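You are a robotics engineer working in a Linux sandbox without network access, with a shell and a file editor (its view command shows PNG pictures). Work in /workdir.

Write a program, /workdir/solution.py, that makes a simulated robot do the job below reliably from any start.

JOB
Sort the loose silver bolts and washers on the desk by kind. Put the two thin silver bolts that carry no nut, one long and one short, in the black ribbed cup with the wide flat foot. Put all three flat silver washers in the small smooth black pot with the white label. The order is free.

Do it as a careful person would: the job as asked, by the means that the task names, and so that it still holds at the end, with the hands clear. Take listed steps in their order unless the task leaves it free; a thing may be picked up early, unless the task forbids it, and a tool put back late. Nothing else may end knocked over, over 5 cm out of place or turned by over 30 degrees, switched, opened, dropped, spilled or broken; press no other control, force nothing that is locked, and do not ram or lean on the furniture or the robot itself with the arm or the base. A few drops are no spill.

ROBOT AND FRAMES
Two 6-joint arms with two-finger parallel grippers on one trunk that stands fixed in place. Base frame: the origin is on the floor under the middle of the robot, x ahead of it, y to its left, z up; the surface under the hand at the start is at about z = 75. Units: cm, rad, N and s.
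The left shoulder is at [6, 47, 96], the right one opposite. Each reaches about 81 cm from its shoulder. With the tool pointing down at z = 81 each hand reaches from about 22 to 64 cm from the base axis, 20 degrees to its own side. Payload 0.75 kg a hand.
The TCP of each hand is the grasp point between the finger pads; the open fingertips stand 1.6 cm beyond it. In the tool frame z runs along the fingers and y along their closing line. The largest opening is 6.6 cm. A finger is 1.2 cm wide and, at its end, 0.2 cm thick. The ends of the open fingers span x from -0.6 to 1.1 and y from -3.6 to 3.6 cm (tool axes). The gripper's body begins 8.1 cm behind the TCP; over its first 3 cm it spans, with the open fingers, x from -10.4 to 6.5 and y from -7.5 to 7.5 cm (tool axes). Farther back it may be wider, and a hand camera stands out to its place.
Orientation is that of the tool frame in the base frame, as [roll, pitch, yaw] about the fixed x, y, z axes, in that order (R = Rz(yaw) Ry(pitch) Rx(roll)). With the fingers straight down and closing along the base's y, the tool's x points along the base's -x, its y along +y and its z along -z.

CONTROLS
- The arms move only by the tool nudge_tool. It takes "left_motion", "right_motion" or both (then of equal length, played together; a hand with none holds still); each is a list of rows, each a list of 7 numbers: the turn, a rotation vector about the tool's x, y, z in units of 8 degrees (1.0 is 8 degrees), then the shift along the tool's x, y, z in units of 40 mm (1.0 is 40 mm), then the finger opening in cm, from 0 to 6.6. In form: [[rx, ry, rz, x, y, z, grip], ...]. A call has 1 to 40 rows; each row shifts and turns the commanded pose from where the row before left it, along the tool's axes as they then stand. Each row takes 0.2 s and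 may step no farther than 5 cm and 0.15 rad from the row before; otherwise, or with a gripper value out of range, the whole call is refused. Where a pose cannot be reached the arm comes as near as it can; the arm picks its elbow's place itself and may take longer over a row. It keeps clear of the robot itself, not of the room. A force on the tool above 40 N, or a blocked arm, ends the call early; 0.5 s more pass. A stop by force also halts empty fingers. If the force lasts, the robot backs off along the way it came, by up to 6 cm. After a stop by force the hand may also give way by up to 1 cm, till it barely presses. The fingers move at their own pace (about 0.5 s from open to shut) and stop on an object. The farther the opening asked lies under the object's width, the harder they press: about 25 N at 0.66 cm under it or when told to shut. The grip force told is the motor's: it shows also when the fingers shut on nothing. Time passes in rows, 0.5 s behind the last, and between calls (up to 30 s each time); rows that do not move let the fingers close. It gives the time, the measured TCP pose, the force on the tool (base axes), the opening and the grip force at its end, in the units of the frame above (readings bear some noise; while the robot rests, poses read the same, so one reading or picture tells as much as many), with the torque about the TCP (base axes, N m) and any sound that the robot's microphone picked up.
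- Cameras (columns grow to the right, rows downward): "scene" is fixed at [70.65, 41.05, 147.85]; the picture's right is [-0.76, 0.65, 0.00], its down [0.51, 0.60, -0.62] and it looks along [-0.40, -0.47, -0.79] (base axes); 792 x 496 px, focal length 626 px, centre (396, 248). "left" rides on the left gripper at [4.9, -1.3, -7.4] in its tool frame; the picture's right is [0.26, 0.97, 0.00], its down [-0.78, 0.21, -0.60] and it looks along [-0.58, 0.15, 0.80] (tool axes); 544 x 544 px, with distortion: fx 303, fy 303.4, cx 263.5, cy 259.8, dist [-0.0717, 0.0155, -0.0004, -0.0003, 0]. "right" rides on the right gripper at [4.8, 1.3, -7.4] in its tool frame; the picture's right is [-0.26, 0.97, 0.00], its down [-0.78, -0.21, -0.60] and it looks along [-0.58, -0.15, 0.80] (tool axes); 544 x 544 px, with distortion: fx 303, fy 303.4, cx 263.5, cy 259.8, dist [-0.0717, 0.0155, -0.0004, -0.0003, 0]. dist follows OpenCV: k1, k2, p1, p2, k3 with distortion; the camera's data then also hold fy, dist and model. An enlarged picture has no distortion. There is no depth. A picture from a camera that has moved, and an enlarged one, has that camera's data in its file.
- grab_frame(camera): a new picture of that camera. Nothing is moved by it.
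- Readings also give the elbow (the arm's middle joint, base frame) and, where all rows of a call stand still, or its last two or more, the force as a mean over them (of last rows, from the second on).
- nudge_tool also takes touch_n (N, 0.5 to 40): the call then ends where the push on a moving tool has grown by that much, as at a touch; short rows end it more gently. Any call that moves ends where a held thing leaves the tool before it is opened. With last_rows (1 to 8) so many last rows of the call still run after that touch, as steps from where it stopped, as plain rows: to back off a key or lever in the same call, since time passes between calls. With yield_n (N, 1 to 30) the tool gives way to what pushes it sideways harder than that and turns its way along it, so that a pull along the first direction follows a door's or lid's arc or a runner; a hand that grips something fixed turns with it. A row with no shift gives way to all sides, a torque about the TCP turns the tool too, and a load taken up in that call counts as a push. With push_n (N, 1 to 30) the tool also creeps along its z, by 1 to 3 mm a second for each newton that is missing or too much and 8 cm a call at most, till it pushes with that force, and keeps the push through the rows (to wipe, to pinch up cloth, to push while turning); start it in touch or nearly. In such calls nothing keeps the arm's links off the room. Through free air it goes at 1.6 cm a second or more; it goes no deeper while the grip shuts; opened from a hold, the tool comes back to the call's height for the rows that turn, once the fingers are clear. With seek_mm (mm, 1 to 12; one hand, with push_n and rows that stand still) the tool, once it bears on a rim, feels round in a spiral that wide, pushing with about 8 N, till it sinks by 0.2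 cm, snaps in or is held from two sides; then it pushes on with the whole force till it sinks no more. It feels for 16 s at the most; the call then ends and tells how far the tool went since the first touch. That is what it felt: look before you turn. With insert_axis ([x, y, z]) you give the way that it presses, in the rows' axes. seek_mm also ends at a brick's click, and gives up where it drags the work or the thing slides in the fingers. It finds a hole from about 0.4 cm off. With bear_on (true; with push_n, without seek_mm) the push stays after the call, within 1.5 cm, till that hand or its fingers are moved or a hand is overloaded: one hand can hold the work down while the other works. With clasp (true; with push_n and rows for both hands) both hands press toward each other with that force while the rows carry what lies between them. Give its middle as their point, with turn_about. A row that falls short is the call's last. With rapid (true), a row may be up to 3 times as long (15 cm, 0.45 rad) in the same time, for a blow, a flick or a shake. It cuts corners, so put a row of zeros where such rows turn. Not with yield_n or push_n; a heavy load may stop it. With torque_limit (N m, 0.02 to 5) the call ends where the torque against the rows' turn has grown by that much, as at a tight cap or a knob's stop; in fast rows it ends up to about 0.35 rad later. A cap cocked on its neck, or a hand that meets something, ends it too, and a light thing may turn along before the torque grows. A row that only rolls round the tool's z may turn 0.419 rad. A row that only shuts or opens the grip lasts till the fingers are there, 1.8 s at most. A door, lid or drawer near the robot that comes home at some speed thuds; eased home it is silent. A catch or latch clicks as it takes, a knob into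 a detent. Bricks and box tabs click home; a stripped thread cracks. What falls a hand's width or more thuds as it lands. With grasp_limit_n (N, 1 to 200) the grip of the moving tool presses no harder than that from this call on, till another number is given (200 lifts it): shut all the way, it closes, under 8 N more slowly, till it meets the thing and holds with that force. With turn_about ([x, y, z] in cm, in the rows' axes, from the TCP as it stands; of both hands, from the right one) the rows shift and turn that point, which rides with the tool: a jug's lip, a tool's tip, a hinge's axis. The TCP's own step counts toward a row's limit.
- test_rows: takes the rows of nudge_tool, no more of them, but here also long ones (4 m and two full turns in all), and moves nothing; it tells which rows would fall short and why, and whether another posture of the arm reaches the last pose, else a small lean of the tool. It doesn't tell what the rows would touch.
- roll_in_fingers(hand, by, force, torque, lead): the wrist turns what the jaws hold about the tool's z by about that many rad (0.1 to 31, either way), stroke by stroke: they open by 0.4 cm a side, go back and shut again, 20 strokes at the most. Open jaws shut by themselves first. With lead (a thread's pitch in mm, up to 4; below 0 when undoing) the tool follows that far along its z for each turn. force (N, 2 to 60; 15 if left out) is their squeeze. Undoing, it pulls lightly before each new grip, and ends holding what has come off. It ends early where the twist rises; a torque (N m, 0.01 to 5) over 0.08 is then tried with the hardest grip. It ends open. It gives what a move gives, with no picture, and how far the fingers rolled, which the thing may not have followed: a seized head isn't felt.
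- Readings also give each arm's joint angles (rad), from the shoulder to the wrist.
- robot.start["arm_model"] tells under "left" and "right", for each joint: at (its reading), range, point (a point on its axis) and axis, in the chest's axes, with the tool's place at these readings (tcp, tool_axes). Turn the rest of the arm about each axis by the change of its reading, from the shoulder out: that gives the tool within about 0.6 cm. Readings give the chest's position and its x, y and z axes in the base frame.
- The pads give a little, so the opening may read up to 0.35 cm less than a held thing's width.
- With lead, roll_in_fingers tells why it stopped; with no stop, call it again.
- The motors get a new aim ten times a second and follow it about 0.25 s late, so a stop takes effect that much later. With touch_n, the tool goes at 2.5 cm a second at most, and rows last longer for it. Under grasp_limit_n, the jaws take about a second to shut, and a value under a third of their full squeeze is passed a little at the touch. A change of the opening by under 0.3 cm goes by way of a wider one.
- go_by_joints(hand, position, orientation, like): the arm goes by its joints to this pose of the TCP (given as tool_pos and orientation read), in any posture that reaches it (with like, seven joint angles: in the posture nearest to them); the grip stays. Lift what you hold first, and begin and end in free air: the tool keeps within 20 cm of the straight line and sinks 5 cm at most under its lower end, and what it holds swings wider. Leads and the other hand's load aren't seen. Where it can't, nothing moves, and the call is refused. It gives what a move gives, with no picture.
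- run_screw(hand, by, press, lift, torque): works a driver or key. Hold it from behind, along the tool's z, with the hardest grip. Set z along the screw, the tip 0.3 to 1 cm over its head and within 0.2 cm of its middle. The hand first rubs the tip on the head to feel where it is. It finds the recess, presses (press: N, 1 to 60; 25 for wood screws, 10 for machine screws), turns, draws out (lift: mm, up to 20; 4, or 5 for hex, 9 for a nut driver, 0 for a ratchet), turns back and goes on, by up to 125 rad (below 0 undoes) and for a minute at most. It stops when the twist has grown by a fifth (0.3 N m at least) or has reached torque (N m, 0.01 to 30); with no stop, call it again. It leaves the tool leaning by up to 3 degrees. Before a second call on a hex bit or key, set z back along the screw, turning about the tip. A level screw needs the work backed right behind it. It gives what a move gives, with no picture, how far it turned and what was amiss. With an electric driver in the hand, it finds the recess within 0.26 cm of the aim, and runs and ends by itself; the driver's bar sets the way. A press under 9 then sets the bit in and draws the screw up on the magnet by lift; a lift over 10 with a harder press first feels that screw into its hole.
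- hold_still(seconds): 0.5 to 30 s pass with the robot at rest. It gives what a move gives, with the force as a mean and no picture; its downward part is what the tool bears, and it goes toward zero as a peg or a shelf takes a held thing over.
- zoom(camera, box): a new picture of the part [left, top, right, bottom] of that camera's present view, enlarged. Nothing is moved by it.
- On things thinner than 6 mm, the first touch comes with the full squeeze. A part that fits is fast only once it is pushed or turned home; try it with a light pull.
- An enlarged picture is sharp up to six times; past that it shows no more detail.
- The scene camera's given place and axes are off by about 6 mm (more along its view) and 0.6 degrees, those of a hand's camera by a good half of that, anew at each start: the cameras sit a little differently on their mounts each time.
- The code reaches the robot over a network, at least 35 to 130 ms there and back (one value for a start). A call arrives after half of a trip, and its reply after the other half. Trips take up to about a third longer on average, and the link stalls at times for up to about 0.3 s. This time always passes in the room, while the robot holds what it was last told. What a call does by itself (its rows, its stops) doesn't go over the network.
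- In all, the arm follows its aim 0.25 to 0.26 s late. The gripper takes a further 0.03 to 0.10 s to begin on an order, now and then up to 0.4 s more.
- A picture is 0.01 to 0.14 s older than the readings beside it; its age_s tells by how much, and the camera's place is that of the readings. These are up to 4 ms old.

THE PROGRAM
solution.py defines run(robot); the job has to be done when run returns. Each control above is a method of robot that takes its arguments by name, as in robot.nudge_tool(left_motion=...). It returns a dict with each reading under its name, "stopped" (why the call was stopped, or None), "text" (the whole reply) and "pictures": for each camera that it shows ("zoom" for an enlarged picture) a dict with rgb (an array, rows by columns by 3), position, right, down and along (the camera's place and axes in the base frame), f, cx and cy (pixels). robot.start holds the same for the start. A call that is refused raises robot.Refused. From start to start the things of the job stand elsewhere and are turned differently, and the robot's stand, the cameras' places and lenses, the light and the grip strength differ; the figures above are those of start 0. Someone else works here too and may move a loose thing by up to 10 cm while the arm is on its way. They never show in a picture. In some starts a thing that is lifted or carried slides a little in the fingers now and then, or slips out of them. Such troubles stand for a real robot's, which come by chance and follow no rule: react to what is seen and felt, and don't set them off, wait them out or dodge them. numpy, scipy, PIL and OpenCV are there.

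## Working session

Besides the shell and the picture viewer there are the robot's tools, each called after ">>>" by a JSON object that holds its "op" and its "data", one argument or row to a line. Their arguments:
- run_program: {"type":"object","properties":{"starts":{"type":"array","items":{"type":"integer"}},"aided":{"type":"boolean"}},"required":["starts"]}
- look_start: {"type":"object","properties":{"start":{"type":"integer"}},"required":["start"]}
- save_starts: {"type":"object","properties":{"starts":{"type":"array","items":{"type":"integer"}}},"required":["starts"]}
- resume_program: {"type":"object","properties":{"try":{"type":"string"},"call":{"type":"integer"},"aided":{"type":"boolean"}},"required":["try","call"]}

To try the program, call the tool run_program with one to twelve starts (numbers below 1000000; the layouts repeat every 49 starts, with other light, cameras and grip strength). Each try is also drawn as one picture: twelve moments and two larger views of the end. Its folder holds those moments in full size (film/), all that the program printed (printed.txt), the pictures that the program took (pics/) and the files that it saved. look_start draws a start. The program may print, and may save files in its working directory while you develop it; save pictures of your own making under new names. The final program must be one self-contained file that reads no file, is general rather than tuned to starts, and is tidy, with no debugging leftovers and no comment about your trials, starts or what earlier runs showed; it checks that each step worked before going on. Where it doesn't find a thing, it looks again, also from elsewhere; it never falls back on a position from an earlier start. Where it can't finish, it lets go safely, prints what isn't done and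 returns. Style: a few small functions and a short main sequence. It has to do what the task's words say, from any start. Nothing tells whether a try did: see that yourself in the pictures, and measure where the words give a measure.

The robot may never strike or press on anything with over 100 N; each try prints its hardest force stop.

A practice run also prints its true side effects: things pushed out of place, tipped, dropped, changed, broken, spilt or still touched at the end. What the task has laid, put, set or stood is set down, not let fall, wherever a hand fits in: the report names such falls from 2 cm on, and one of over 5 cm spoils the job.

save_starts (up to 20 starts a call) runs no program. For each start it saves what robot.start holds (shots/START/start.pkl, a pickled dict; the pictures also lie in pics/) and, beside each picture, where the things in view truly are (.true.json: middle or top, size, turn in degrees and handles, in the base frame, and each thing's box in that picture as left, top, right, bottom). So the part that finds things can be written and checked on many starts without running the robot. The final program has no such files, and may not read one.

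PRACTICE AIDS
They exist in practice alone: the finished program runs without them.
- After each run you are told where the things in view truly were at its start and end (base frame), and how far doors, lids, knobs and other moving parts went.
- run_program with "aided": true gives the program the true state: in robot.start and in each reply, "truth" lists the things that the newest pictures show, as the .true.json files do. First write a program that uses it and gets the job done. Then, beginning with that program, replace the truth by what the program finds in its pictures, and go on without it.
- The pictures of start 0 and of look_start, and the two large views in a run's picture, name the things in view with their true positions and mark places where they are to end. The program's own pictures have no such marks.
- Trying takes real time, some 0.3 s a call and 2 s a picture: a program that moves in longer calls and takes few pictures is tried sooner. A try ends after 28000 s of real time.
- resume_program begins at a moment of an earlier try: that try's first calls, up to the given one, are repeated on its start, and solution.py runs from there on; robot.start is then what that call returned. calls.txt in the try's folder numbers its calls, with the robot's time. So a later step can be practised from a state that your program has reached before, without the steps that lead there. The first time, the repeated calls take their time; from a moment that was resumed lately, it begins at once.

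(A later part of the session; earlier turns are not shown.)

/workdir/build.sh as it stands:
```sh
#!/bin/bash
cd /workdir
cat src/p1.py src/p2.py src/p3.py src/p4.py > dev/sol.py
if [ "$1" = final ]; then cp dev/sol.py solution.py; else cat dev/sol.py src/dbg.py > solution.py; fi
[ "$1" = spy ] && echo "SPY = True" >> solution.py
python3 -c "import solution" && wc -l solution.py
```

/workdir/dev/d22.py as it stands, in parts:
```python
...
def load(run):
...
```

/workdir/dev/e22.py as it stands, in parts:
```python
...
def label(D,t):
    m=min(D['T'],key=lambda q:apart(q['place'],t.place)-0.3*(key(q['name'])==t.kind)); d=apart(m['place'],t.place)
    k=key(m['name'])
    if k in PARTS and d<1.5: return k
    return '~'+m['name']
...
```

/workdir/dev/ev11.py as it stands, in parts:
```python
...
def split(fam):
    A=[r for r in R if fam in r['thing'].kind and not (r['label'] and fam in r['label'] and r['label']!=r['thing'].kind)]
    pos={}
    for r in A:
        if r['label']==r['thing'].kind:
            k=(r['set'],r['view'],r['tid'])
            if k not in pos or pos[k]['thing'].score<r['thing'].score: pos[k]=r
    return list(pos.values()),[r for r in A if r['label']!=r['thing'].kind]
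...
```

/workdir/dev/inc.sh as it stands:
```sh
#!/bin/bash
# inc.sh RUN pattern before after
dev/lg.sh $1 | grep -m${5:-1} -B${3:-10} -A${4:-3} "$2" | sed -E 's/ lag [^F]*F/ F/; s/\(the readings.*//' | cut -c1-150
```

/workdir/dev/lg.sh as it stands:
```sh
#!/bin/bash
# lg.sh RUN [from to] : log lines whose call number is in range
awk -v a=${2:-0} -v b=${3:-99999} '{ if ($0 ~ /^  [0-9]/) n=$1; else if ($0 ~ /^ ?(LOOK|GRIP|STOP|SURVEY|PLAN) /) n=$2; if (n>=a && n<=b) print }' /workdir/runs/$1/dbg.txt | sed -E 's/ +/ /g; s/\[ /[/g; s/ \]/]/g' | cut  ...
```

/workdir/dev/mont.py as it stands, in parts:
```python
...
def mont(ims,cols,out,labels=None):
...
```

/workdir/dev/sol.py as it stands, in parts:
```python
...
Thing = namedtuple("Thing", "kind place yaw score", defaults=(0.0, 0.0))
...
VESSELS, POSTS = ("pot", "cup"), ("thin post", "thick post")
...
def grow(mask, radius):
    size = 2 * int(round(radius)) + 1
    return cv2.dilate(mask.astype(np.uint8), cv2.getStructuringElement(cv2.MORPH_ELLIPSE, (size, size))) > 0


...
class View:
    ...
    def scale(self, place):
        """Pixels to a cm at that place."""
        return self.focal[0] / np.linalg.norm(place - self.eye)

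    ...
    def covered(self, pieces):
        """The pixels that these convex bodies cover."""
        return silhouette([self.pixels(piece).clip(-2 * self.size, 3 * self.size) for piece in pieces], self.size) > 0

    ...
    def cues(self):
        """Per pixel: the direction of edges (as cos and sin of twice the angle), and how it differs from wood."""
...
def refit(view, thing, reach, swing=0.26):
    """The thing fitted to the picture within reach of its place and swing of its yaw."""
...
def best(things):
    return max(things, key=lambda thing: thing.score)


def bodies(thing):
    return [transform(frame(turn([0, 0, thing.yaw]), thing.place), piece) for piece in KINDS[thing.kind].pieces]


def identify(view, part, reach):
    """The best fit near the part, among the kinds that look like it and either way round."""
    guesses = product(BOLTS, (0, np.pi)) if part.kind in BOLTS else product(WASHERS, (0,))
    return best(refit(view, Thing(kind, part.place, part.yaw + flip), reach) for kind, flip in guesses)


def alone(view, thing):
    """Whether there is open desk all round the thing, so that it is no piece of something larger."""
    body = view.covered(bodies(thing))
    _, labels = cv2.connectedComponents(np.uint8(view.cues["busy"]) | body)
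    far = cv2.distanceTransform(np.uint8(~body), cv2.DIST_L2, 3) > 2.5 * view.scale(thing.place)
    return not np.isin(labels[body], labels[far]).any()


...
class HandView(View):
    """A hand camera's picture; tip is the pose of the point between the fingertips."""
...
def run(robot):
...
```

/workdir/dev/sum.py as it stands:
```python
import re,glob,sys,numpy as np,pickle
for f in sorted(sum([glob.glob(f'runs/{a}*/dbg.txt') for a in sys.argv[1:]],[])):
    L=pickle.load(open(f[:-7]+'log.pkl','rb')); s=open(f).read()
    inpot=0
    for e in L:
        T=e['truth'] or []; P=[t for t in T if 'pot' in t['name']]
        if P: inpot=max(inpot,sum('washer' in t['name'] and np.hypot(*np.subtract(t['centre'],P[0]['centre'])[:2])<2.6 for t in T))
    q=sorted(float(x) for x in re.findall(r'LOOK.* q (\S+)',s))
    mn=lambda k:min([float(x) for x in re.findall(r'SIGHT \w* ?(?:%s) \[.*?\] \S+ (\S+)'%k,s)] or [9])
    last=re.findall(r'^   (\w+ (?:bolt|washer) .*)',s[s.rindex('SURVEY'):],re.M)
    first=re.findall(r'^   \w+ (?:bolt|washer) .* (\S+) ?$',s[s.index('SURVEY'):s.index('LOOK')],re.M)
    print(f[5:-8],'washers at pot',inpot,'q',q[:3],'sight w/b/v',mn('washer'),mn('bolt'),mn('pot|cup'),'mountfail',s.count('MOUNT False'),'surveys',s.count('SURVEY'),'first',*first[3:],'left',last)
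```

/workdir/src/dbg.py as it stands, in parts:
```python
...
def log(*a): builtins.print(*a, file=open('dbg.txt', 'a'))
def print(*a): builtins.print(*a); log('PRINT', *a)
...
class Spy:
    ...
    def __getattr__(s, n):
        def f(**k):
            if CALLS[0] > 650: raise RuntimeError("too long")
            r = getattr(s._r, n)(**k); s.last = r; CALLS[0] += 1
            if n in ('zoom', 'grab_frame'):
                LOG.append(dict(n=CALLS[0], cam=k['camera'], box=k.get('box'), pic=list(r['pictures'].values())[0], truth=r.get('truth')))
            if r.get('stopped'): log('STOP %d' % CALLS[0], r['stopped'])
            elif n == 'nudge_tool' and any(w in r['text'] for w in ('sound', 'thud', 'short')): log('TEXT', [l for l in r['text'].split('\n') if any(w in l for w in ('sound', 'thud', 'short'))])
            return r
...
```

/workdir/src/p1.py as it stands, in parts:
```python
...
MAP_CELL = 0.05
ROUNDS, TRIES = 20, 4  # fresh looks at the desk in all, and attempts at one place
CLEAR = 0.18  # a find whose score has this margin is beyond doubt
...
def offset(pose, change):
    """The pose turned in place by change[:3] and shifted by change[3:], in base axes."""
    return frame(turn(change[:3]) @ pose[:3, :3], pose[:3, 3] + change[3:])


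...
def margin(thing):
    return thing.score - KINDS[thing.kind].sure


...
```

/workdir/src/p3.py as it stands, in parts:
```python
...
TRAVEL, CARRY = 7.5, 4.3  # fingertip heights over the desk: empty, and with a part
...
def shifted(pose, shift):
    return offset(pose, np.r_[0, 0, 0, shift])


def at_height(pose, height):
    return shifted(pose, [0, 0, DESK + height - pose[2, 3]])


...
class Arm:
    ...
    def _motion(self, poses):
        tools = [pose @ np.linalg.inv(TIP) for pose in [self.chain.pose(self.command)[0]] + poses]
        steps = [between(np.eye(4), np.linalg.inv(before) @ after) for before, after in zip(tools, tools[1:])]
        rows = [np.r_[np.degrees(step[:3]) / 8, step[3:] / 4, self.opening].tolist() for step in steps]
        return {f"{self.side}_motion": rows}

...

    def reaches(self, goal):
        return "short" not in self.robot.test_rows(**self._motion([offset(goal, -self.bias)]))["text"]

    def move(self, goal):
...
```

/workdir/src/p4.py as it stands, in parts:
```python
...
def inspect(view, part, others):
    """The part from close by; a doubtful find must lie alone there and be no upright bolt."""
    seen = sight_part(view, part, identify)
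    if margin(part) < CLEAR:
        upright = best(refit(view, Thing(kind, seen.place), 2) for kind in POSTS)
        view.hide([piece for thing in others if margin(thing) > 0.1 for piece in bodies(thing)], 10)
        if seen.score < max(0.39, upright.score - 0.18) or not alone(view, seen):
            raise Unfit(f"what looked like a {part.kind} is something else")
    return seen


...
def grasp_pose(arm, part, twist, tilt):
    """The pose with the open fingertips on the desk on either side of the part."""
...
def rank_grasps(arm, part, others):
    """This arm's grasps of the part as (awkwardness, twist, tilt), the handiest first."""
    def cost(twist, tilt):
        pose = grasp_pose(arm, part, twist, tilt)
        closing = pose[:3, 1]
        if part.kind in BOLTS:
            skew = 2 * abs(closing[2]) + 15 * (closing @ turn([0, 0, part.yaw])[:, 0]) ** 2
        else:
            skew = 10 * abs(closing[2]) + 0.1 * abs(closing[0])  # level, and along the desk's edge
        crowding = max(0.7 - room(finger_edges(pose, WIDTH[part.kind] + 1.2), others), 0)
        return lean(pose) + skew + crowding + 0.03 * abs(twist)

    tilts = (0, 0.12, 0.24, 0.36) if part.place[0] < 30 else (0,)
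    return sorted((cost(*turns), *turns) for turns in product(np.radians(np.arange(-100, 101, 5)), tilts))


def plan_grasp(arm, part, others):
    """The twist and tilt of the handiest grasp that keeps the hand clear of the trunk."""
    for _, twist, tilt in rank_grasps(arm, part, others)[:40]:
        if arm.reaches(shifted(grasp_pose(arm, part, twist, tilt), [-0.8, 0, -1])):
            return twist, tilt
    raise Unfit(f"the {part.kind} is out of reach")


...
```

```bash
cd /workdir && ls src dev; for f in runs/*_start{2,51,100,149,198,247,296,345,394}/dbg.txt; do [ -f $f ] && { echo $f; grep -A1 "PLAN" $f | grep -B1 -E "goal \[ ?2[0-4]\." | sed -E 's/ lag.*//' | cut -c1-100 | head -12; }; done 2>/dev/null | tail -90
```

```text
dev:
a.png
b.png
base0.py
collect1.py
cov.py
cov2.py
cov3.py
d22.py
dis0.py
ds.py
e22.pkl
e22.py
ev1.py
ev10.py
ev11.py
ev12.py
ev13.py
ev14.py
ev15.py
ev16.py
ev2.py
ev3.py
ev4.py
ev5.py
ev6.py
ev7.py
ev8.py
ev9.py
f22.py
feat.pkl
fing.py
fing2.py
fk.py
g22.py
h22.py
i22.py
inc.sh
j22.py
lag.py
leans.py
lg.sh
lk.py
m0.png
m12.png
m18.png
m6.png
map.png
mapc.png
mont.py
pnp.py
r1.txt
r2.txt
reg0.py
reg1.py
rel.py
sets
sg.py
shape0.py
shape1.py
sol.py
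spy.py
sum.py
t.py
td.py
tips0.py
vis.py

src:
dbg.py
exp1.py
exp2.py
exp3.py
exp4.py
exp5.py
exp6.py
exp7.py
p1.py
p2.py
p3.py
p4.py
  117 l goal [23.96  7.95 82.5 ] lean 6 err [ 0.28 -0.05  0.43] [-0.5 -0.9  0.2]
--
 PLAN 123 left [-55.     6.88]
  124 l goal [23.89  7.7  77.14] lean 6 err [0.13 0.19 0.1 ] [ 0.3 -0.4 -0.2]
--
 PLAN 150 right [-70.   0.]
  151 r goal [23.25  2.84 82.5 ] lean 0 err [ 0.32 -0.2   0.01] [-0.2 -0.8  0. ]
--
 PLAN 153 right [-70.   0.]
  154 r goal [23.19  2.8  77.  ] lean 0 err [ 0.28 -0.17  0.01] [-0.4 -0.6 -0. ]
runs/012_start51/dbg.txt
runs/021_start51/dbg.txt
 PLAN 115 right [-70.   0.]
  116 r goal [21.63  2.56 82.5 ] lean 0 err [ 0.2  -0.2  -0.27] [-0.3 -0.2  0.3]
--
 PLAN 118 right [-70.   0.]
  119 r goal [21.72  2.7  77.  ] lean 0 err [ 0.18 -0.23 -0.1 ] [-0.2 -0.5 -0.4]
--
 PLAN 290 left [-60.     6.88]
  291 l goal [22.5   7.62 82.5 ] lean 6 err [0.25 0.1  0.15] [-0.1 -0.5  0.1]
--
 PLAN 296 left [-60.     6.88]
  297 l goal [22.27  7.46 77.13] lean 6 err [ 0.36 -0.22  0.3 ] [-0.6 -0.8  0.1]
runs/022_start51/dbg.txt
 PLAN -909 left [-60.     6.88]
  -908 l goal [22.48  7.64 82.5 ] lean 6 err [ 0.04 -0.12  0.05] [-0.3 -0.5 -0.5]
runs/023_start51/dbg.txt
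 PLAN 143 right [-70.   0.]
  144 r goal [21.63  2.56 82.5 ] lean 0 err [-0.02 -0.   -0.17] [-0.2 -0.3  0. ]
--
 PLAN 146 right [-70.   0.]
  147 r goal [21.7  2.6 77. ] lean 0 err [ 0.05 -0.14 -0.06] [-0.2 -0.5 -0.2]
--
 PLAN 176 left [-50.     6.88]
  177 l goal [22.38  7.6  82.5 ] lean 6 err [ 0.1   0.17 -0.02] [-0.2 -0.6  0.2]
--
 PLAN 182 left [-60.     6.88]
  183 l goal [22.32  7.46 77.13] lean 6 err [0.28 0.06 0.1 ] [-0.2 -0.7  0.1]
runs/024_start149/dbg.txt
 PLAN -186 right [-70.   0.]
  -185 r goal [21.81  2.8  82.5 ] lean 0 err [ 0.09 -0.31 -0.11] [-0.3 -0.6 -0. ]
--
 PLAN -183 right [-70.   0.]
  -182 r goal [21.79  2.69 77.  ] lean 0 err [ 0.06  0.04 -0.14] [-0.  -0.5  0. ]
--
 PLAN -99 left [-65.     6.88]
  -98 l goal [22.53  8.61 82.5 ] lean 6 err [ 0.28 -0.02 -0.01] [-0.3 -0.6  0.2]
--
 PLAN -92 left [-60.     6.88]
  -91 l goal [22.48  7.79 77.13] lean 6 err [0.35 0.08 0.15] [-0.1 -0.4 -0.1]
runs/022_start198/dbg.txt
 PLAN -910 left [-55.     6.88]
  -909 l goal [22.26  7.24 82.5 ] lean 6 err [ 0.03 -0.24  0.04] [-0.2 -0.3 -0.3]
runs/026_start296/dbg.txt
 PLAN 140 right [-70.   0.]
  141 r goal [21.65  3.13 82.5 ] lean 0 err [ 0.32 -0.1  -0.35] [-0.7 -0.6  0.2]
--
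 PLAN 143 right [-70.   0.]
  144 r goal [21.66  3.18 77.  ] lean 0 err [ 0.23 -0.09 -0.3 ] [-0.7 -0.8 -0. ]
--
 PLAN 160 left [-65.     6.88]
  161 l goal [22.33  8.37 82.5 ] lean 6 err [ 0.08 -0.1   0.2 ] [-0.5 -0.6  0.1]
--
 PLAN 167 left [-60.     6.88]
  168 l goal [22.09  8.25 77.13] lean 6 err [ 0.34 -0.16  0.28] [-0.7 -0.7 -0.1]
--
runs/027_start296/dbg.txt
 PLAN 197 left [-65.     6.88]
  198 l goal [22.33  8.37 82.5 ] lean 6 err [0.09 0.05 0.33] [-0.6 -0.6  0.2]
--
 PLAN 203 left [-65.     6.88]
  204 l goal [22.31  8.09 77.13] lean 6 err [0.12 0.2  0.34] [-0.2 -0.6 -0.1]
runs/027_start345/dbg.txt
 PLAN 247 left [-65.     6.88]
  248 l goal [21.89  7.16 82.5 ] lean 6 err [ 0.19 -0.03  0.36] [-0.2 -1.   0.4]
--
 PLAN 254 left [-50.     6.88]
  255 l goal [21.71  7.12 77.14] lean 6 err [0.28 0.1  0.15] [-0.  -0.8 -0.1]
runs/027_start394/dbg.txt
 PLAN 109 right [-70.   0.]
  110 r goal [21.1   1.78 82.5 ] lean 0 err [ 0.06 -0.13 -0.28] [-0.3 -0.2 -0.2]
--
 PLAN 112 right [-70.   0.]
  113 r goal [21.1   1.78 77.  ] lean 0 err [ 0.15 -0.12 -0.23] [-0.2 -0.6 -0.2]
--
 PLAN 143 left [-60.     6.88]
  144 l goal [21.69  7.   82.5 ] lean 6 err [ 0.17 -0.08  0.09] [-0.4 -0.8 -0. ]
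--
 PLAN 150 left [-70.     6.88]
  151 l goal [21.41  6.97 77.13] lean 6 err [0.18 0.02 0.09] [-0.5 -0.6 -0.1]
```

```bash
cd /workdir && python3 - <<'E'
s=open('src/dbg.py').read()
s=s.replace("""            if r.get('stopped'): log(""","""            if n == 'test_rows' and 'short' in r['text']: log('TEST %d' % CALLS[0], r['text'][:500].replace('\\n', ' | '))
            if r.get('stopped'): log(""")
open('src/dbg.py','w').write(s)
E
./build.sh && cat >> solution.py <<'E'
ROUNDS = 1
E
```

```text
1089 solution.py
```

>>> {"op": "run_program", "data": {
  "starts": [345],
  "aided": true
}}

```text
start 345: the program ran to its end; ended at 57 s after 58 calls; force stops 0; side effects: none; picture: runs/028_start345/film.png
truly, at the start (base frame, cm): long six-millimetre bolt middle [41.8, 11.2, 75.4], turned 10.0 degrees; ribbed end cap middle [49.1, 4.2, 76.2], turned 176.0 degrees; short six-millimetre bolt middle [22.5, 7.6, 75.4], turned -128.0 degrees; eight-millimetre washer middle [21.6, 2.5, 75.1], turned -142.0 degrees; small black pot middle [42.9, -19.1, 76.7], turned 109.0 degrees; six-millimetre washer middle [32.2, -1.0, 75.1], turned -102.0 degrees; six-millimetre washer middle [36.5, -11.8, 75.1], turned -96.0 degrees; vented controller lid middle [50.9, 27.8, 78.4], turned -61.0 degrees; black controller box middle [51.6, 28.1, 76.6], turned -69.0 degrees; yellow bolt middle [46.5, -29.0, 76.8], turned -78.0 degrees; yellow nut middle [46.5, -29.0, 76.4], turned -78.0 degrees; big silver bolt middle [50.0, -35.0, 77.1], turned -78.0 degrees; big silver nut middle [50.0, -35.0, 76.5], turned -78.0 degrees; medium spanner middle [58.0, -22.0, 75.4], turned -28.0 degrees; short five-millimetre bolt middle [45.2, 49.2, 75.3], turned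 -50.0 degrees; cross screwdriver middle [72.0, -20.0, 76.5], turned -90.0 degrees
truly, at the end (base frame, cm): long six-millimetre bolt middle [41.8, 11.2, 75.4], turned 10.0 degrees; ribbed end cap middle [49.1, 4.2, 76.2], turned 176.0 degrees; short six-millimetre bolt middle [22.5, 7.6, 75.4], turned -128.0 degrees; eight-millimetre washer middle [21.6, 2.5, 75.1], turned -142.0 degrees; small black pot middle [42.9, -19.1, 76.7], turned 109.0 degrees; six-millimetre washer middle [32.2, -1.0, 75.1], turned -102.0 degrees; six-millimetre washer middle [36.5, -11.8, 75.1], turned -96.0 degrees; yellow bolt middle [46.5, -29.0, 76.8], turned -78.0 degrees; yellow nut middle [46.5, -29.0, 76.4], turned -78.0 degrees; vented controller lid middle [50.9, 27.8, 78.4], turned -61.0 degrees
Looking again: the large washer is out of reach
Not done: 3 of the parts for the pot not seen going in
Not done: 2 of the parts for the cup not seen going in
```

```bash
cd /workdir && grep TEST runs/028_start345/dbg.txt | cut -c1-420 | awk 'NR<=6 || NR%8==0'
```

```text
TEST 19 right hand would fall short: row 1 (row 1: the arm would meet the robot's body; short by 3.7 cm and 0.052 rad; no clear posture reaches the last pose from here; it does with the tool turned by [-0.192, 0.175, 0.0] rad about the base axes)
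TEST 20 right hand would fall short: row 1 (row 1: the arm would meet the robot's body; short by 0.6 cm and 0.0 rad; no clear posture reaches the last pose from here; it does with the tool turned by [-0.175, 0.192, 0.0] rad about the base axes)
TEST 21 right hand would fall short: row 1 (row 1: the arm would meet the robot's body; short by 4.3 cm and 0.052 rad; no clear posture reaches the last pose from here; it does with the tool turned by [-0.209, 0.157, 0.0] rad about the base axes)
TEST 22 right hand would fall short: row 1 (row 1: the arm would meet the robot's body; short by 6.0 cm and 0.052 rad; no clear posture reaches the last pose from here; it does with the tool turned by [-0.227, 0.14, 0.0] rad about the base axes)
TEST 23 right hand would fall short: row 1 (row 1: the arm would meet the robot's body; short by 3.6 cm and 0.07 rad; no clear posture reaches the last pose from here; it does with the tool turned by [-0.157, 0.209, 0.0] rad about the base axes)
TEST 24 right hand would fall short: row 1 (row 1: the arm would meet the robot's body; short by 7.8 cm and 0.035 rad; no clear posture reaches the last pose from here; it does with the tool turned by [-0.087, 0.244, 0.0] rad about the base axes)
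TEST 26 right hand would fall short: row 1 (row 1: the arm would meet the robot's body; short by 8.8 cm and 0.035 rad; no clear posture reaches the last pose from here; it does with the tool turned by [-0.105, 0.244, 0.0] rad about the base axes)
TEST 34 right hand would fall short: row 1 (row 1: the arm would meet the robot's body; short by 11.5 cm and 0.716 rad; no clear posture reaches the last pose from here; it does with the tool turned by [0.192, 0.489, 0.017] rad about the base axes)
TEST 42 right hand would fall short: row 1 (row 1: the arm would meet the robot's body; short by 11.7 cm and 0.192 rad; no clear posture reaches the last pose from here; it does with the tool turned by [0.244, 0.471, 0.017] rad about the base axes)
TEST 50 right hand would fall short: row 1 (row 1: the arm would meet the robot's body; short by 11.7 cm and 0.576 rad; no clear posture reaches the last pose from here; it does with the tool turned by [0.017, 0.524, 0.0] rad about the base axes)
TEST 58 right hand would fall short: row 1 (row 1: the arm would meet the robot's body; short by 11.8 cm and 0.419 rad; no clear posture reaches the last pose from here; it does with the tool turned by [0.279, 0.436, 0.017] rad about the base axes)
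```

```bash
cd /workdir && dev/inc.sh 027_start355 "something else" 8 40 1 | grep -v " goal " ; cat dev/lk.py; cat dev/i22.py
```

```text
PUT pot [48.67 2.52 75.] 0 0.80
 GRIP 149 1.7999999999999998 w 1.81 f 0.0 tip [17.89 19.85 102.51]
 PLAN 153 left [-10. 0.]
 LOOK 155 left q 0.72 A 0 0.72 0.72 bias [2.11 -1.25 -5.99] [1.17 -0. -0.01] tip [23.91 11.92 82.72]
 SIGHT short bolt [24.13 11.14 75.] 278 0.57 moved [0.02 0.07 0.]
PRINT Looking again: what looked like a short bolt is something else
SURVEY 164 
 cup [62.66 12.98 75.] 0 0.91 
 pot [48.61 2.57 75.] 0 0.80 
 short bolt [24.12 11.07 75.] 114 0.49
 GRIP 165 1.7999999999999998 w 1.81 f 0.0 tip [18.15 20.1 102.79]
 PLAN 170 left [0. 6.88]
 LOOK 172 left q 0.74 A 0 0.74 bias [1.79 -1.08 -5.29] [1.15 -0. -0.02] tip [23.73 11.64 82.71]
 SIGHT short bolt [24.12 11.07 75.] 278 0.55 moved [-0. -0. 0.]
 PLAN 173 left [-20. 0.]
 LOOK 175 left q 0.68 A 0 0.68 bias [2.09 -1.06 -5.64] [1.14 -0.13 -0.05] tip [24.07 10.98 77.37]
 SIGHT short bolt [24.14 11.12 75.] 278 0.58 moved [0.02 0.05 0.]
 GRIP 184 0.19999999999999996 w 0.49 f 12.2 tip [24.12 10.99 75.04]
 GRIP 185 0 w 0.49 f 12.6 tip [24.12 10.99 75.04]
PICKED short bolt [24.12 11.07 75.] 114 0.49
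 LOOK 192 left q 0.76 A 0 0.76 0.76 bias [4. -0.51 -4.54] [1.1 -0.54 -0.32] tip [62.59 12.76 78.84]
 SIGHT cup [62.73 12.89 75.] 0 0.69 moved [0.07 -0.1 0.]
 GRIP 196 1.5 w 1.49 f 0.1 tip [62.69 12.79 77.09]
 GRIP 197 1.1400000000000001 w 1.08 f 0.0 tip [62.83 12.91 77.16]
PUT cup [62.66 12.98 75.] 0 0.91
from ev8 import *
L={e['n']:e for e in pickle.load(open(f'runs/{sys.argv[1]}/log.pkl','rb'))}
ims=[cv2.resize(L[int(n)]['pic']['rgb'][...,::-1],(400,400),interpolation=cv2.INTER_AREA) for n in sys.argv[2:]]
mont(ims,min(len(ims),4),'dev/a.png',sys.argv[2:])
from d22 import *
from e22 import label
def ab(t): return '%s %.2f'%(''.join(w[0] for w in t.kind.split()),t.score)
def work(run):
    out=run[5:]
    for mode in 'sh':
        D=load(run); t0=time.time()
        F=find_small(D['tiles']+(D['hand'] if mode=='h' else []),D['ves'])
        good=[f for f in F if f.kind in HOME and not label(D,f).startswith('~')]
        bad=[f for f in F if f.kind in HOME and label(D,f).startswith('~')]
        out+='\n  %s %.0fs %d: %s | BAD %s | %s'%(mode,time.time()-t0,len(good),', '.join(map(ab,good)),', '.join(ab(f)+label(D,f)[:12]+str(f.place[:2].round()) for f in bad),', '.join(ab(f) for f in F if f.kind not in HOME))
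    out+='\n  c '
    for v,c in D['close']:
        s=identify(v,c,0.8)
        try: inspect(v,c._replace(score=0.45),[t for t in D['ves']+F if apart(t.place,c.place)>1.5]); r='OK'
        except Unfit as e: r='no'
        out+='%s %s %s %s; '%(label(D,c)[:9],ab(s),'' if alone(v,s) else 'att',r)
    print(out,flush=True)
if __name__=='__main__':
    from multiprocessing import Pool
    cv2.setNumThreads(1)
    Pool(2).map(work,sorted(glob.glob('runs/%s*'%sys.argv[1])),1)
```

```bash
cd /workdir && cat dev/ev8.py | head -30; cat dev/d22.py; cat > dev/k355.py <<'E'
from ev8 import *
L={e['n']:e for e in pickle.load(open('runs/027_start355/log.pkl','rb'))}
ims=[]
for n in (155,172):
    e=L[n]; v=HandView(e['pic'],e['tip'],e['mount'],e['width'])
    part=Thing('short bolt',np.array([24.12,11.07,75]),np.radians(114),0.49)
    s=identify(v,part,0.8)
    up=best(refit(v, Thing(kind, s.place), 2) for kind in POSTS)
    print(s,up,alone(v,s))
    ims+= [np.ascontiguousarray(e['pic']['rgb'][...,::-1]), np.dstack([np.uint8(v.cues['busy']*255)]*3)]
mont(ims,2,'dev/a.png',['155','','172',''])
E
OMP_NUM_THREADS=1 python3 dev/k355.py
```

```text
from ev1 import *
def views_of(n):
    D=pickle.load(open(f'dev/sets/{n}.pkl','rb'))
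    return D,[View(p) for p in D['tiles']] if 'tiles' in D else [HandView(e['pic'],e['tip'],e['mount'],e['width']) for e in D['looks']]
if __name__=='__main__':
    ims=[]
    for n,i in (('s3',2),('s6',2),('s6',3),('s12',2),('s1',2),('h3',8)):
        D,V=views_of(n); v=V[i]; c=v.cues
        smooth=(~grow(c[...,3]>0.25,1)).astype(np.uint8)
        _,lab,st,_=cv2.connectedComponentsWithStats(smooth,connectivity=4)
        op=(st[:,4]>0.03*smooth.size)[lab]&(lab>0)
        e=c[...,:2]*c[...,3:4]
        rd=blur(np.linalg.norm(e,axis=-1),10)-np.linalg.norm(blur(e,10),axis=-1)
        a=v.rgb[...,::-1].astype(np.uint8); b=np.dstack([c[...,2]*255,op*90,np.clip(rd*1500,0,255)]).astype(np.uint8)
        ims+=[cv2.resize(x,(390,244),interpolation=cv2.INTER_AREA) for x in (a,b)]
    mont(ims,4,'dev/a.png')
from ev1 import *
import re
def load(run):
    L=pickle.load(open(f'{run}/log.pkl','rb'))
    whole=next(e for e in L if e['cam']=='scene' and not e['box'])
    tiles=[View(e['pic']) for e in L if e['cam']=='scene' and e['box']]
    looks=[e for e in L if e.get('tag')=='look']
    hv=lambda e: HandView(e['pic'],e['tip'],e['mount'],e['width'])
    T={}
    for e in L:
        for t in e['truth'] or []: T[t['name']+str(np.round(np.array(t['centre'])/3))]=t
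    T=list(T.values())
    # place of the truth in the scene camera's frame, by the pixel of its box
    w=View(whole['pic'])
    found=[]
    for l in open(run+'/dbg.txt'):
        m=re.match(r'   (.*?) \[(.*?)\] (-?\d+) (\S+)',l)
        if m: found.append(Thing(m[1],np.array(m[2].split(),float),np.radians(int(m[3])),float(m[4])))
    offs=[f.place[:2]-t['centre'][:2] for f in found for t in T if key(t['name'])==f.kind and 'washer' in f.kind and apart(f.place,np.array(t['centre']))<2.5]
    off=np.median(offs,0)
    for t in T: t['place']=np.r_[t['centre'][:2]+off,DESK]
    return dict(whole=w,tiles=tiles,hand=[hv(e) for e in looks if 'cand' not in e],close=[(hv(e),Thing(*e['cand'])) for e in looks if 'cand' in e],T=T,found=found,ves=[f for f in found if f.kind in VESSELS][:2])
def cut(v,place,n=130,cm=3):
    c=v.pixels(place); s=n/2/(cm*v.scale(place))
    return cv2.warpAffine(v.rgb[...,::-1].astype(np.uint8),np.c_[np.eye(2)*s,n/2-s*c],(n,n),flags=cv2.INTER_CUBIC)
if __name__=='__main__':
    ims=[];lab=[]
    for s in sys.argv[2:]:
        D=load(f'runs/022_start{s}'); t=next(t for t in D['T'] if key(t['name'])==sys.argv[1]); k=0
        for tag,V in (('s',D['tiles']),('h',D['hand']),('c',[v for v,c in D['close'] if apart(c.place,t['place'])<2])):
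            for i,v in enumerate(V):
                if v.shows(v.pixels(t['place'])) and v.scale(t['place'])>9 and k<9:
                    f=refit(v,Thing(sys.argv[1],t['place']),1.5,np.pi); k+=1
                    ims.append(draw(v,f,140,3*v.scale(f.place))); lab.append('%s%d %.2f %d'%(tag,i,f.score,v.scale(f.place)))
        while len(ims)%9: ims.append(np.zeros((140,140,3),np.uint8)); lab.append(s)
    mont(ims,9,'dev/a.png',lab)
Thing(kind='short bolt', place=array([24.14, 11.14, 75.  ]), yaw=np.float64(4.87046800086333), score=0.5663030743598938) Thing(kind='thin post', place=array([23.92, 11.62, 75.  ]), yaw=0.0, score=0.46176496148109436) False
Thing(kind='short bolt', place=array([24.12, 11.07, 75.  ]), yaw=np.float64(4.87046800086333), score=0.5516452193260193) Thing(kind='thin post', place=array([23.98, 11.53, 75.  ]), yaw=0.0, score=0.5463478565216064) True
```

View /workdir/dev/a.png

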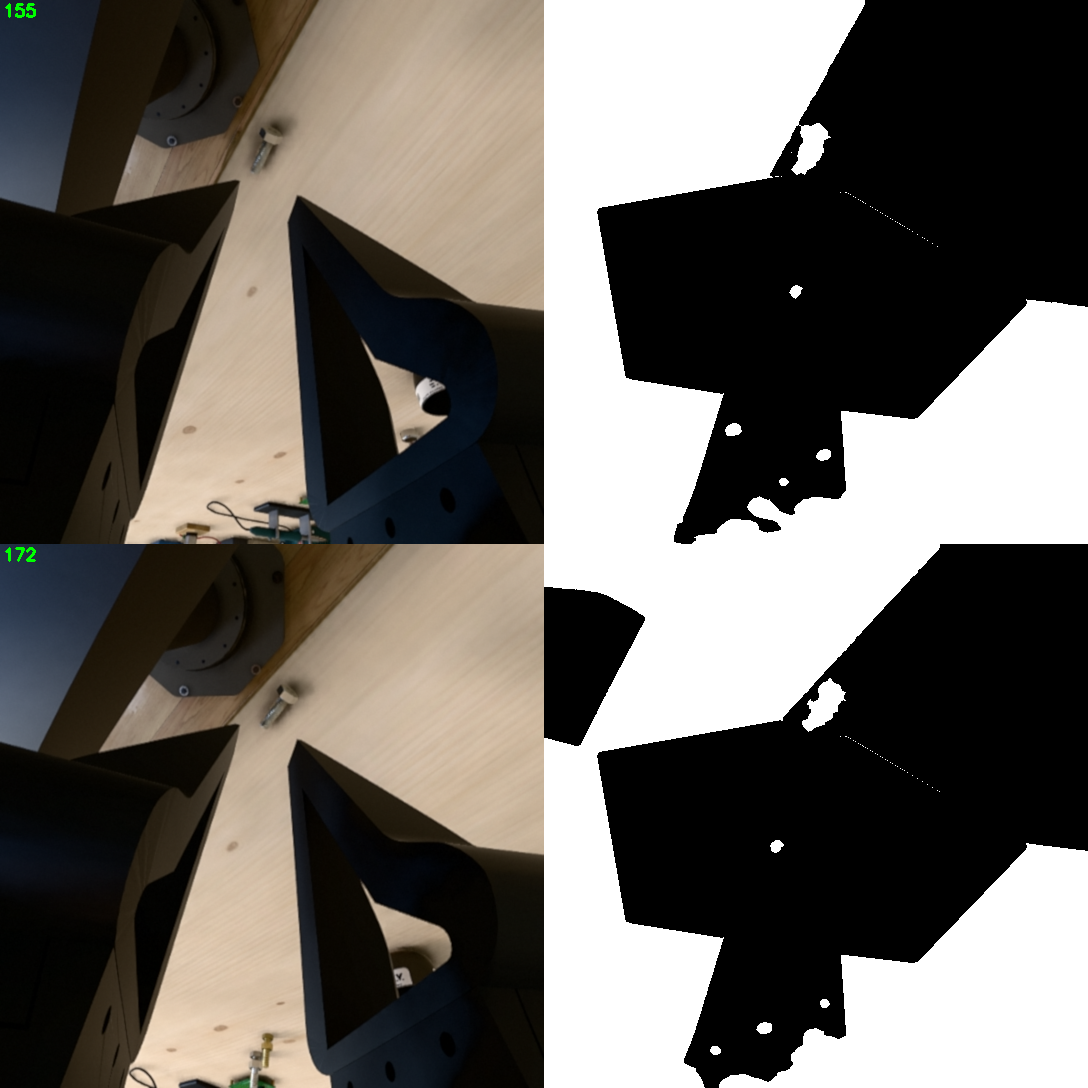

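```bash
cd /workdir && cat > dev/k22.py <<'E'
from d22 import *
from e22 import label
def ab(t): return '%s %.2f'%(''.join(w[0] for w in t.kind.split()),t.score)
def alone2(view, thing, r):
    body = view.covered(bodies(thing))
    core = ~grow(view.cues["busy"] < 0.5, r * view.scale(thing.place))
    _, labels = cv2.connectedComponents(np.uint8(core | body))
    far = cv2.distanceTransform(np.uint8(~body), cv2.DIST_L2, 3) > 2.5 * view.scale(thing.place)
    return not np.isin(labels[body], labels[far]).any()
def work(run):
    D=load(run); out=[]
    for v,c in D['close']:
        s=identify(v,c,0.8)
        up=best(refit(v, Thing(kind, s.place), 2) for kind in POSTS)
        if not alone(v,s) or label(D,c).startswith('~'):
            out.append('%s %-14s %s up %.2f alone %d %d %d  %s'%(run[14:],label(D,c)[:14],ab(s),up.score,alone(v,s),alone2(v,s,0.1),alone2(v,s,0.2),s.place[:2].round()))
    return out
if __name__=='__main__':
    from multiprocessing import Pool
    cv2.setNumThreads(1)
    for o in Pool(2).map(work,sorted(glob.glob('runs/022*')),1):
        for l in o:
            if float(l.split(' up')[0].split()[-1])>0.36: print(l)
E
OMP_NUM_THREADS=1 python3 dev/k22.py
```

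```text
147 ~big silver bo sb 0.44 up 0.71 alone 1 1 1  [ 60. -31.]
153 ~big silver bo sb 0.46 up 0.74 alone 1 1 1  [ 55. -36.]
159 ~big silver bo sb 0.50 up 0.75 alone 1 1 1  [ 55. -25.]
159 ~medium spanne lb 0.39 up 0.29 alone 0 0 0  [58. -9.]
17 ~big silver bo sb 0.50 up 0.73 alone 1 1 1  [ 50. -36.]
17 ~cross screwdr lb 0.43 up 0.18 alone 0 1 1  [ 72. -26.]
198 ~big silver bo lb 0.50 up 0.72 alone 1 1 1  [ 50. -35.]
198 ~cross screwdr lb 0.40 up 0.13 alone 0 0 0  [ 72. -27.]
198 ~cross screwdr lb 0.39 up 0.34 alone 0 0 0  [ 72. -22.]
200 ~vented contro sb 0.53 up 0.25 alone 0 0 0  [56. 26.]
200 ~big silver bo sb 0.46 up 0.71 alone 1 1 1  [ 56. -31.]
203 ~big silver bo sb 0.41 up 0.72 alone 1 1 1  [ 55. -37.]
204 ~long six-mill lb 0.60 up 0.47 alone 1 1 1  [39. 25.]
204 ~yellow bolt   sb 0.37 up 0.97 alone 1 1 1  [ 57. -25.]
204 ~big silver bo sb 0.51 up 0.77 alone 1 1 1  [ 61. -32.]
204 ~medium spanne sb 0.38 up 0.58 alone 0 0 0  [ 62. -14.]
214 ~yellow bolt   sb 0.37 up 0.86 alone 1 1 1  [ 52. -33.]
215 ~big silver bo sb 0.45 up 0.75 alone 1 1 1  [ 49. -36.]
215 ~cross screwdr lb 0.40 up 0.19 alone 0 0 0  [ 71. -22.]
51 ~big silver bo sb 0.45 up 0.72 alone 1 1 1  [ 50. -35.]
51 ~cross screwdr lb 0.43 up 0.22 alone 0 0 0  [ 72. -28.]
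```

```bash
cd /workdir && python3 - <<'E'
def sub(f,a,b):
    s=open(f).read(); assert s.count(a)==1,(f,a); open(f,'w').write(s.replace(a,b))
sub('src/p1.py','''ROUNDS, TRIES =''','''NEAR = 30.0  # up to this x, the trunk and the desk's edge may be close to a part
ROUNDS, TRIES =''')
sub('src/p4.py','''    if margin(part) < CLEAR:''','''    if max(margin(part), margin(seen)) < CLEAR:''')
sub('src/p4.py','''or not alone(view, seen):''','''or not (seen.place[0] < NEAR or alone(view, seen)):''')
sub('src/p4.py','''if part.place[0] < 30 else''','''if part.place[0] < NEAR else''')
sub('src/p4.py','''    for _, twist, tilt in rank_grasps(arm, part, others)[:40]:
        if arm.reaches(shifted(grasp_pose(arm, part, twist, tilt), [-0.8, 0, -1])):
''','''    for _, twist, tilt in rank_grasps(arm, part, others):
        pose = shifted(grasp_pose(arm, part, twist, tilt), [-0.8, 0, -1])
        if arm.reaches([at_height(pose, TRAVEL), pose]):
''')
sub('src/p3.py','''    def reaches(self, goal):
        return "short" not in self.robot.test_rows(**self._motion([offset(goal, -self.bias)]))["text"]
''','''    def reaches(self, goals):
        motion = self._motion([offset(goal, -self.bias) for goal in goals])
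        return "short" not in self.robot.test_rows(**motion)["text"]
''')
sub('src/dbg.py',"if CALLS[0] > 650","if CALLS[0] > 1200")
E
./build.sh
```

```text
1092 solution.py
```

>>> {"op": "run_program", "data": {
  "starts": [345],
  "aided": true
}}

```text
start 345: the program ran to its end; ended at 527 s after 310 calls; force stops 0; side effects: none; picture: runs/029_start345/film.png
truly, at the start (base frame, cm): long six-millimetre bolt middle [41.8, 11.2, 75.4], turned 10.0 degrees; ribbed end cap middle [49.1, 4.2, 76.2], turned 176.0 degrees; short six-millimetre bolt middle [22.5, 7.6, 75.4], turned -128.0 degrees; eight-millimetre washer middle [21.6, 2.5, 75.1], turned -142.0 degrees; small black pot middle [42.9, -19.1, 76.7], turned 109.0 degrees; six-millimetre washer middle [32.2, -1.0, 75.1], turned -102.0 degrees; six-millimetre washer middle [36.5, -11.8, 75.1], turned -96.0 degrees; vented controller lid middle [50.9, 27.8, 78.4], turned -61.0 degrees; black controller box middle [51.6, 28.1, 76.6], turned -69.0 degrees; yellow bolt middle [46.5, -29.0, 76.8], turned -78.0 degrees; yellow nut middle [46.5, -29.0, 76.4], turned -78.0 degrees; big silver bolt middle [50.0, -35.0, 77.1], turned -78.0 degrees; big silver nut middle [50.0, -35.0, 76.5], turned -78.0 degrees; medium spanner middle [58.0, -22.0, 75.4], turned -28.0 degrees; short five-millimetre bolt middle [45.2, 49.2, 75.3], turned -50.0 degrees; cross screwdriver middle [72.0, -20.0, 76.5], turned -90.0 degrees
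truly, at the end (base frame, cm): long six-millimetre bolt middle [48.7, 4.8, 75.8], turned -45.0 degrees; ribbed end cap middle [49.1, 4.2, 76.2], turned 176.0 degrees; short six-millimetre bolt middle [50.6, 5.2, 75.8], turned -53.0 degrees; eight-millimetre washer middle [42.8, -19.3, 75.5], turned -98.0 degrees; small black pot middle [42.9, -19.1, 76.7], turned 109.0 degrees; six-millimetre washer middle [42.9, -19.1, 75.8], turned -71.0 degrees; yellow bolt middle [46.5, -29.0, 76.8], turned -78.0 degrees; yellow nut middle [46.5, -29.0, 76.4], turned -78.0 degrees; vented controller lid middle [50.9, 27.8, 78.4], turned -61.0 degrees
truly, parts that move: controller power button slides from 0 (shut) to 2 (open) mm: -0 at the start, -0 to -0 on the way, -0 at the end; touch pad slides from 0 (shut) to 1 (open) mm: -0 at the start, -0 to -0 on the way, -0 at the end
```

```bash
cd /workdir && python3 dev/sum.py 029; dev/lg.sh 029_start345 | grep -v TEST | sed -E 's/ lag [^F]*F/ F/' | cut -c1-150 | sed -n 18,52p
```

```text
029_start345 washers at pot 3 q [0.38, 0.46, 0.46] sight w/b/v 0.62 0.55 0.61 mountfail 0 surveys 4 first 0.66 0.61 left []
 thick post [50.47 -35.24 75.] 0 0.69 
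 long bolt [41.86 11.29 75.] 12 0.66 
 short bolt [21.71 7.13 75.] -130 0.61
 GRIP 18 3.5999999999999996 w 3.57 f 0.0 tip [16.73 -20.18 102.4]
 PLAN 60 right [-75. 6.88]
 61 r goal [20.99 1.97 82.5] lean 6 err [-0.11 -0.02 -0.2] [-0.3 -0.5 0.2] F [-6.7, -18.9, 0.4] w 3.57
 LOOK 62 right q 0.38 A 0 0.36 0.37 0.37 0.38 0.36 0.38 bias [0. 0. 0.] [0. 0. 0.] tip [20.88 1.95 82.3]
 SIGHT large washer [21.41 2.5 75.] 0 0.62 moved [0.28 0.38 0.]
 PLAN 104 right [-75. 6.88]
 105 r goal [21.27 2.36 77.07] lean 6 err [0.42 -0.13 -0.22] [-0.6 -0.5 -0.2] F [-5.7, -15.6, 4.0] w 3.57
 106 r goal [21.27 2.36 77.07] lean 6 err [-0.01 0.14 -0.21] [-0.1 -0.3 0.3] F [7.7, 20.2, -5.7] w 3.57
 LOOK 107 right q 0.48 A 0 0.46 0.47 0.45 0.46 0.45 0.48 bias [-0.32 -1.46 2.13] [-0.4 -0.36 -0.1] tip [20.86 2.13 76.76]
 SIGHT large washer [21.12 2.16 75.] 0 0.75 moved [-0.3 -0.33 0.]
 108 r goal [20.98 2.02 75.77] lean 6 err [0.03 -0.09 -0.1] [-0.2 0. -0.2] F [0.7, 4.3, 4.7] w 3.57
 109 r goal [20.98 2.02 75.32] lean 6 err [-0. -0.02 0.01] [0.2 0. -0.1] F [-1.2, -1.2, 5.9] w 3.56
 110 r goal [20.98 2.02 75.17] lean 6 err [0.15 -0.15 0.18] [-0.1 -0.1 0.3] F [-6.2, -14.3, 5.9] w 3.56
 111 r goal [20.98 2.02 75.02] lean 6 err [0.16 0.12 0.33] [0.4 -0. -0.] F [-7.5, -20.0, 7.2] w 3.51
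 112 r goal [20.98 2.02 74.87] lean 6 err [0.16 0.2 0.48] [0.6 -0. -0.1] F [3.1, 1.2, 14.5] w 3.63
 GRIP 114 2.0 w 2.27 f 9.7 tip [21.1 2.18 75.12]
 GRIP 115 0 w 2.27 f 9.6 tip [21. 2.21 75.12]
 116 r goal [20.98 2.02 79.3] lean 6 err [0.01 -0.17 -0.17] [-0.2 -0.2 0.1] F [-0.9, -1.5, -8.8] w 2.27
PICKED large washer [21.13 2.11 75.] 0 0.86
 117 r goal [31.98 -8.75 79.22] lean 0 err [0.13 0.15 0.12] [0.2 -0.3 0.3] F [9.9, 16.4, -4.7] w 2.27
 118 r goal [42.98 -19.35 79.3] lean 0 err [0.1 0.17 0.32] [0.4 0.1 0.1] F [-13.8, -9.3, 2.1] w 2.27
 LOOK 119 right q 0.57 A 0 0.54 0.57 0.55 0.56 0.54 0.56 bias [-1. -0.79 1.97] [0.14 -0.36 -0.01] tip [43.63 -19.18 80.29]
 SIGHT pot [43.09 -19.35 75.] 0 0.65 moved [0.1 -0.01 0.]
 120 r goal [43.09 -19.35 79.] lean 0 err [-0.07 0.18 0.04] [0.1 -0.1 0.1] F [14.7, 10.7, -5.6] w 2.27
 121 r goal [43.09 -19.35 77.4] lean 0 err [-0.06 -0.17 -0.16] [-0.2 0.2 0.3] F [-1.5, -1.4, 4.6] w 2.27
 GRIP 122 2.75 w 2.77 f 0.0 tip [43.06 -19.56 77.24]
 GRIP 123 2.42 w 2.46 f 0.1 tip [43.04 -19.54 77.24]
 124 r goal [43.05 -19.53 78.74] lean 0 err [0.04 -0.07 -0.02] [-0. 0.1 0.2] F [-1.1, -0.9, -8.4] w 2.46
 125 r goal [43.09 -19.6 82.5] lean 0 err [0.09 -0.01 0.06] [0.1 -0. 0.] F [-0.5, -0.1, -9.1] w 2.46
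PUT pot [42.98 -19.35 75.] 0 0.73
 GRIP 126 3.0 w 2.97 f 0.1 tip [43.26 -19.64 82.66]
 PLAN 127 right [-50. 0.]
```

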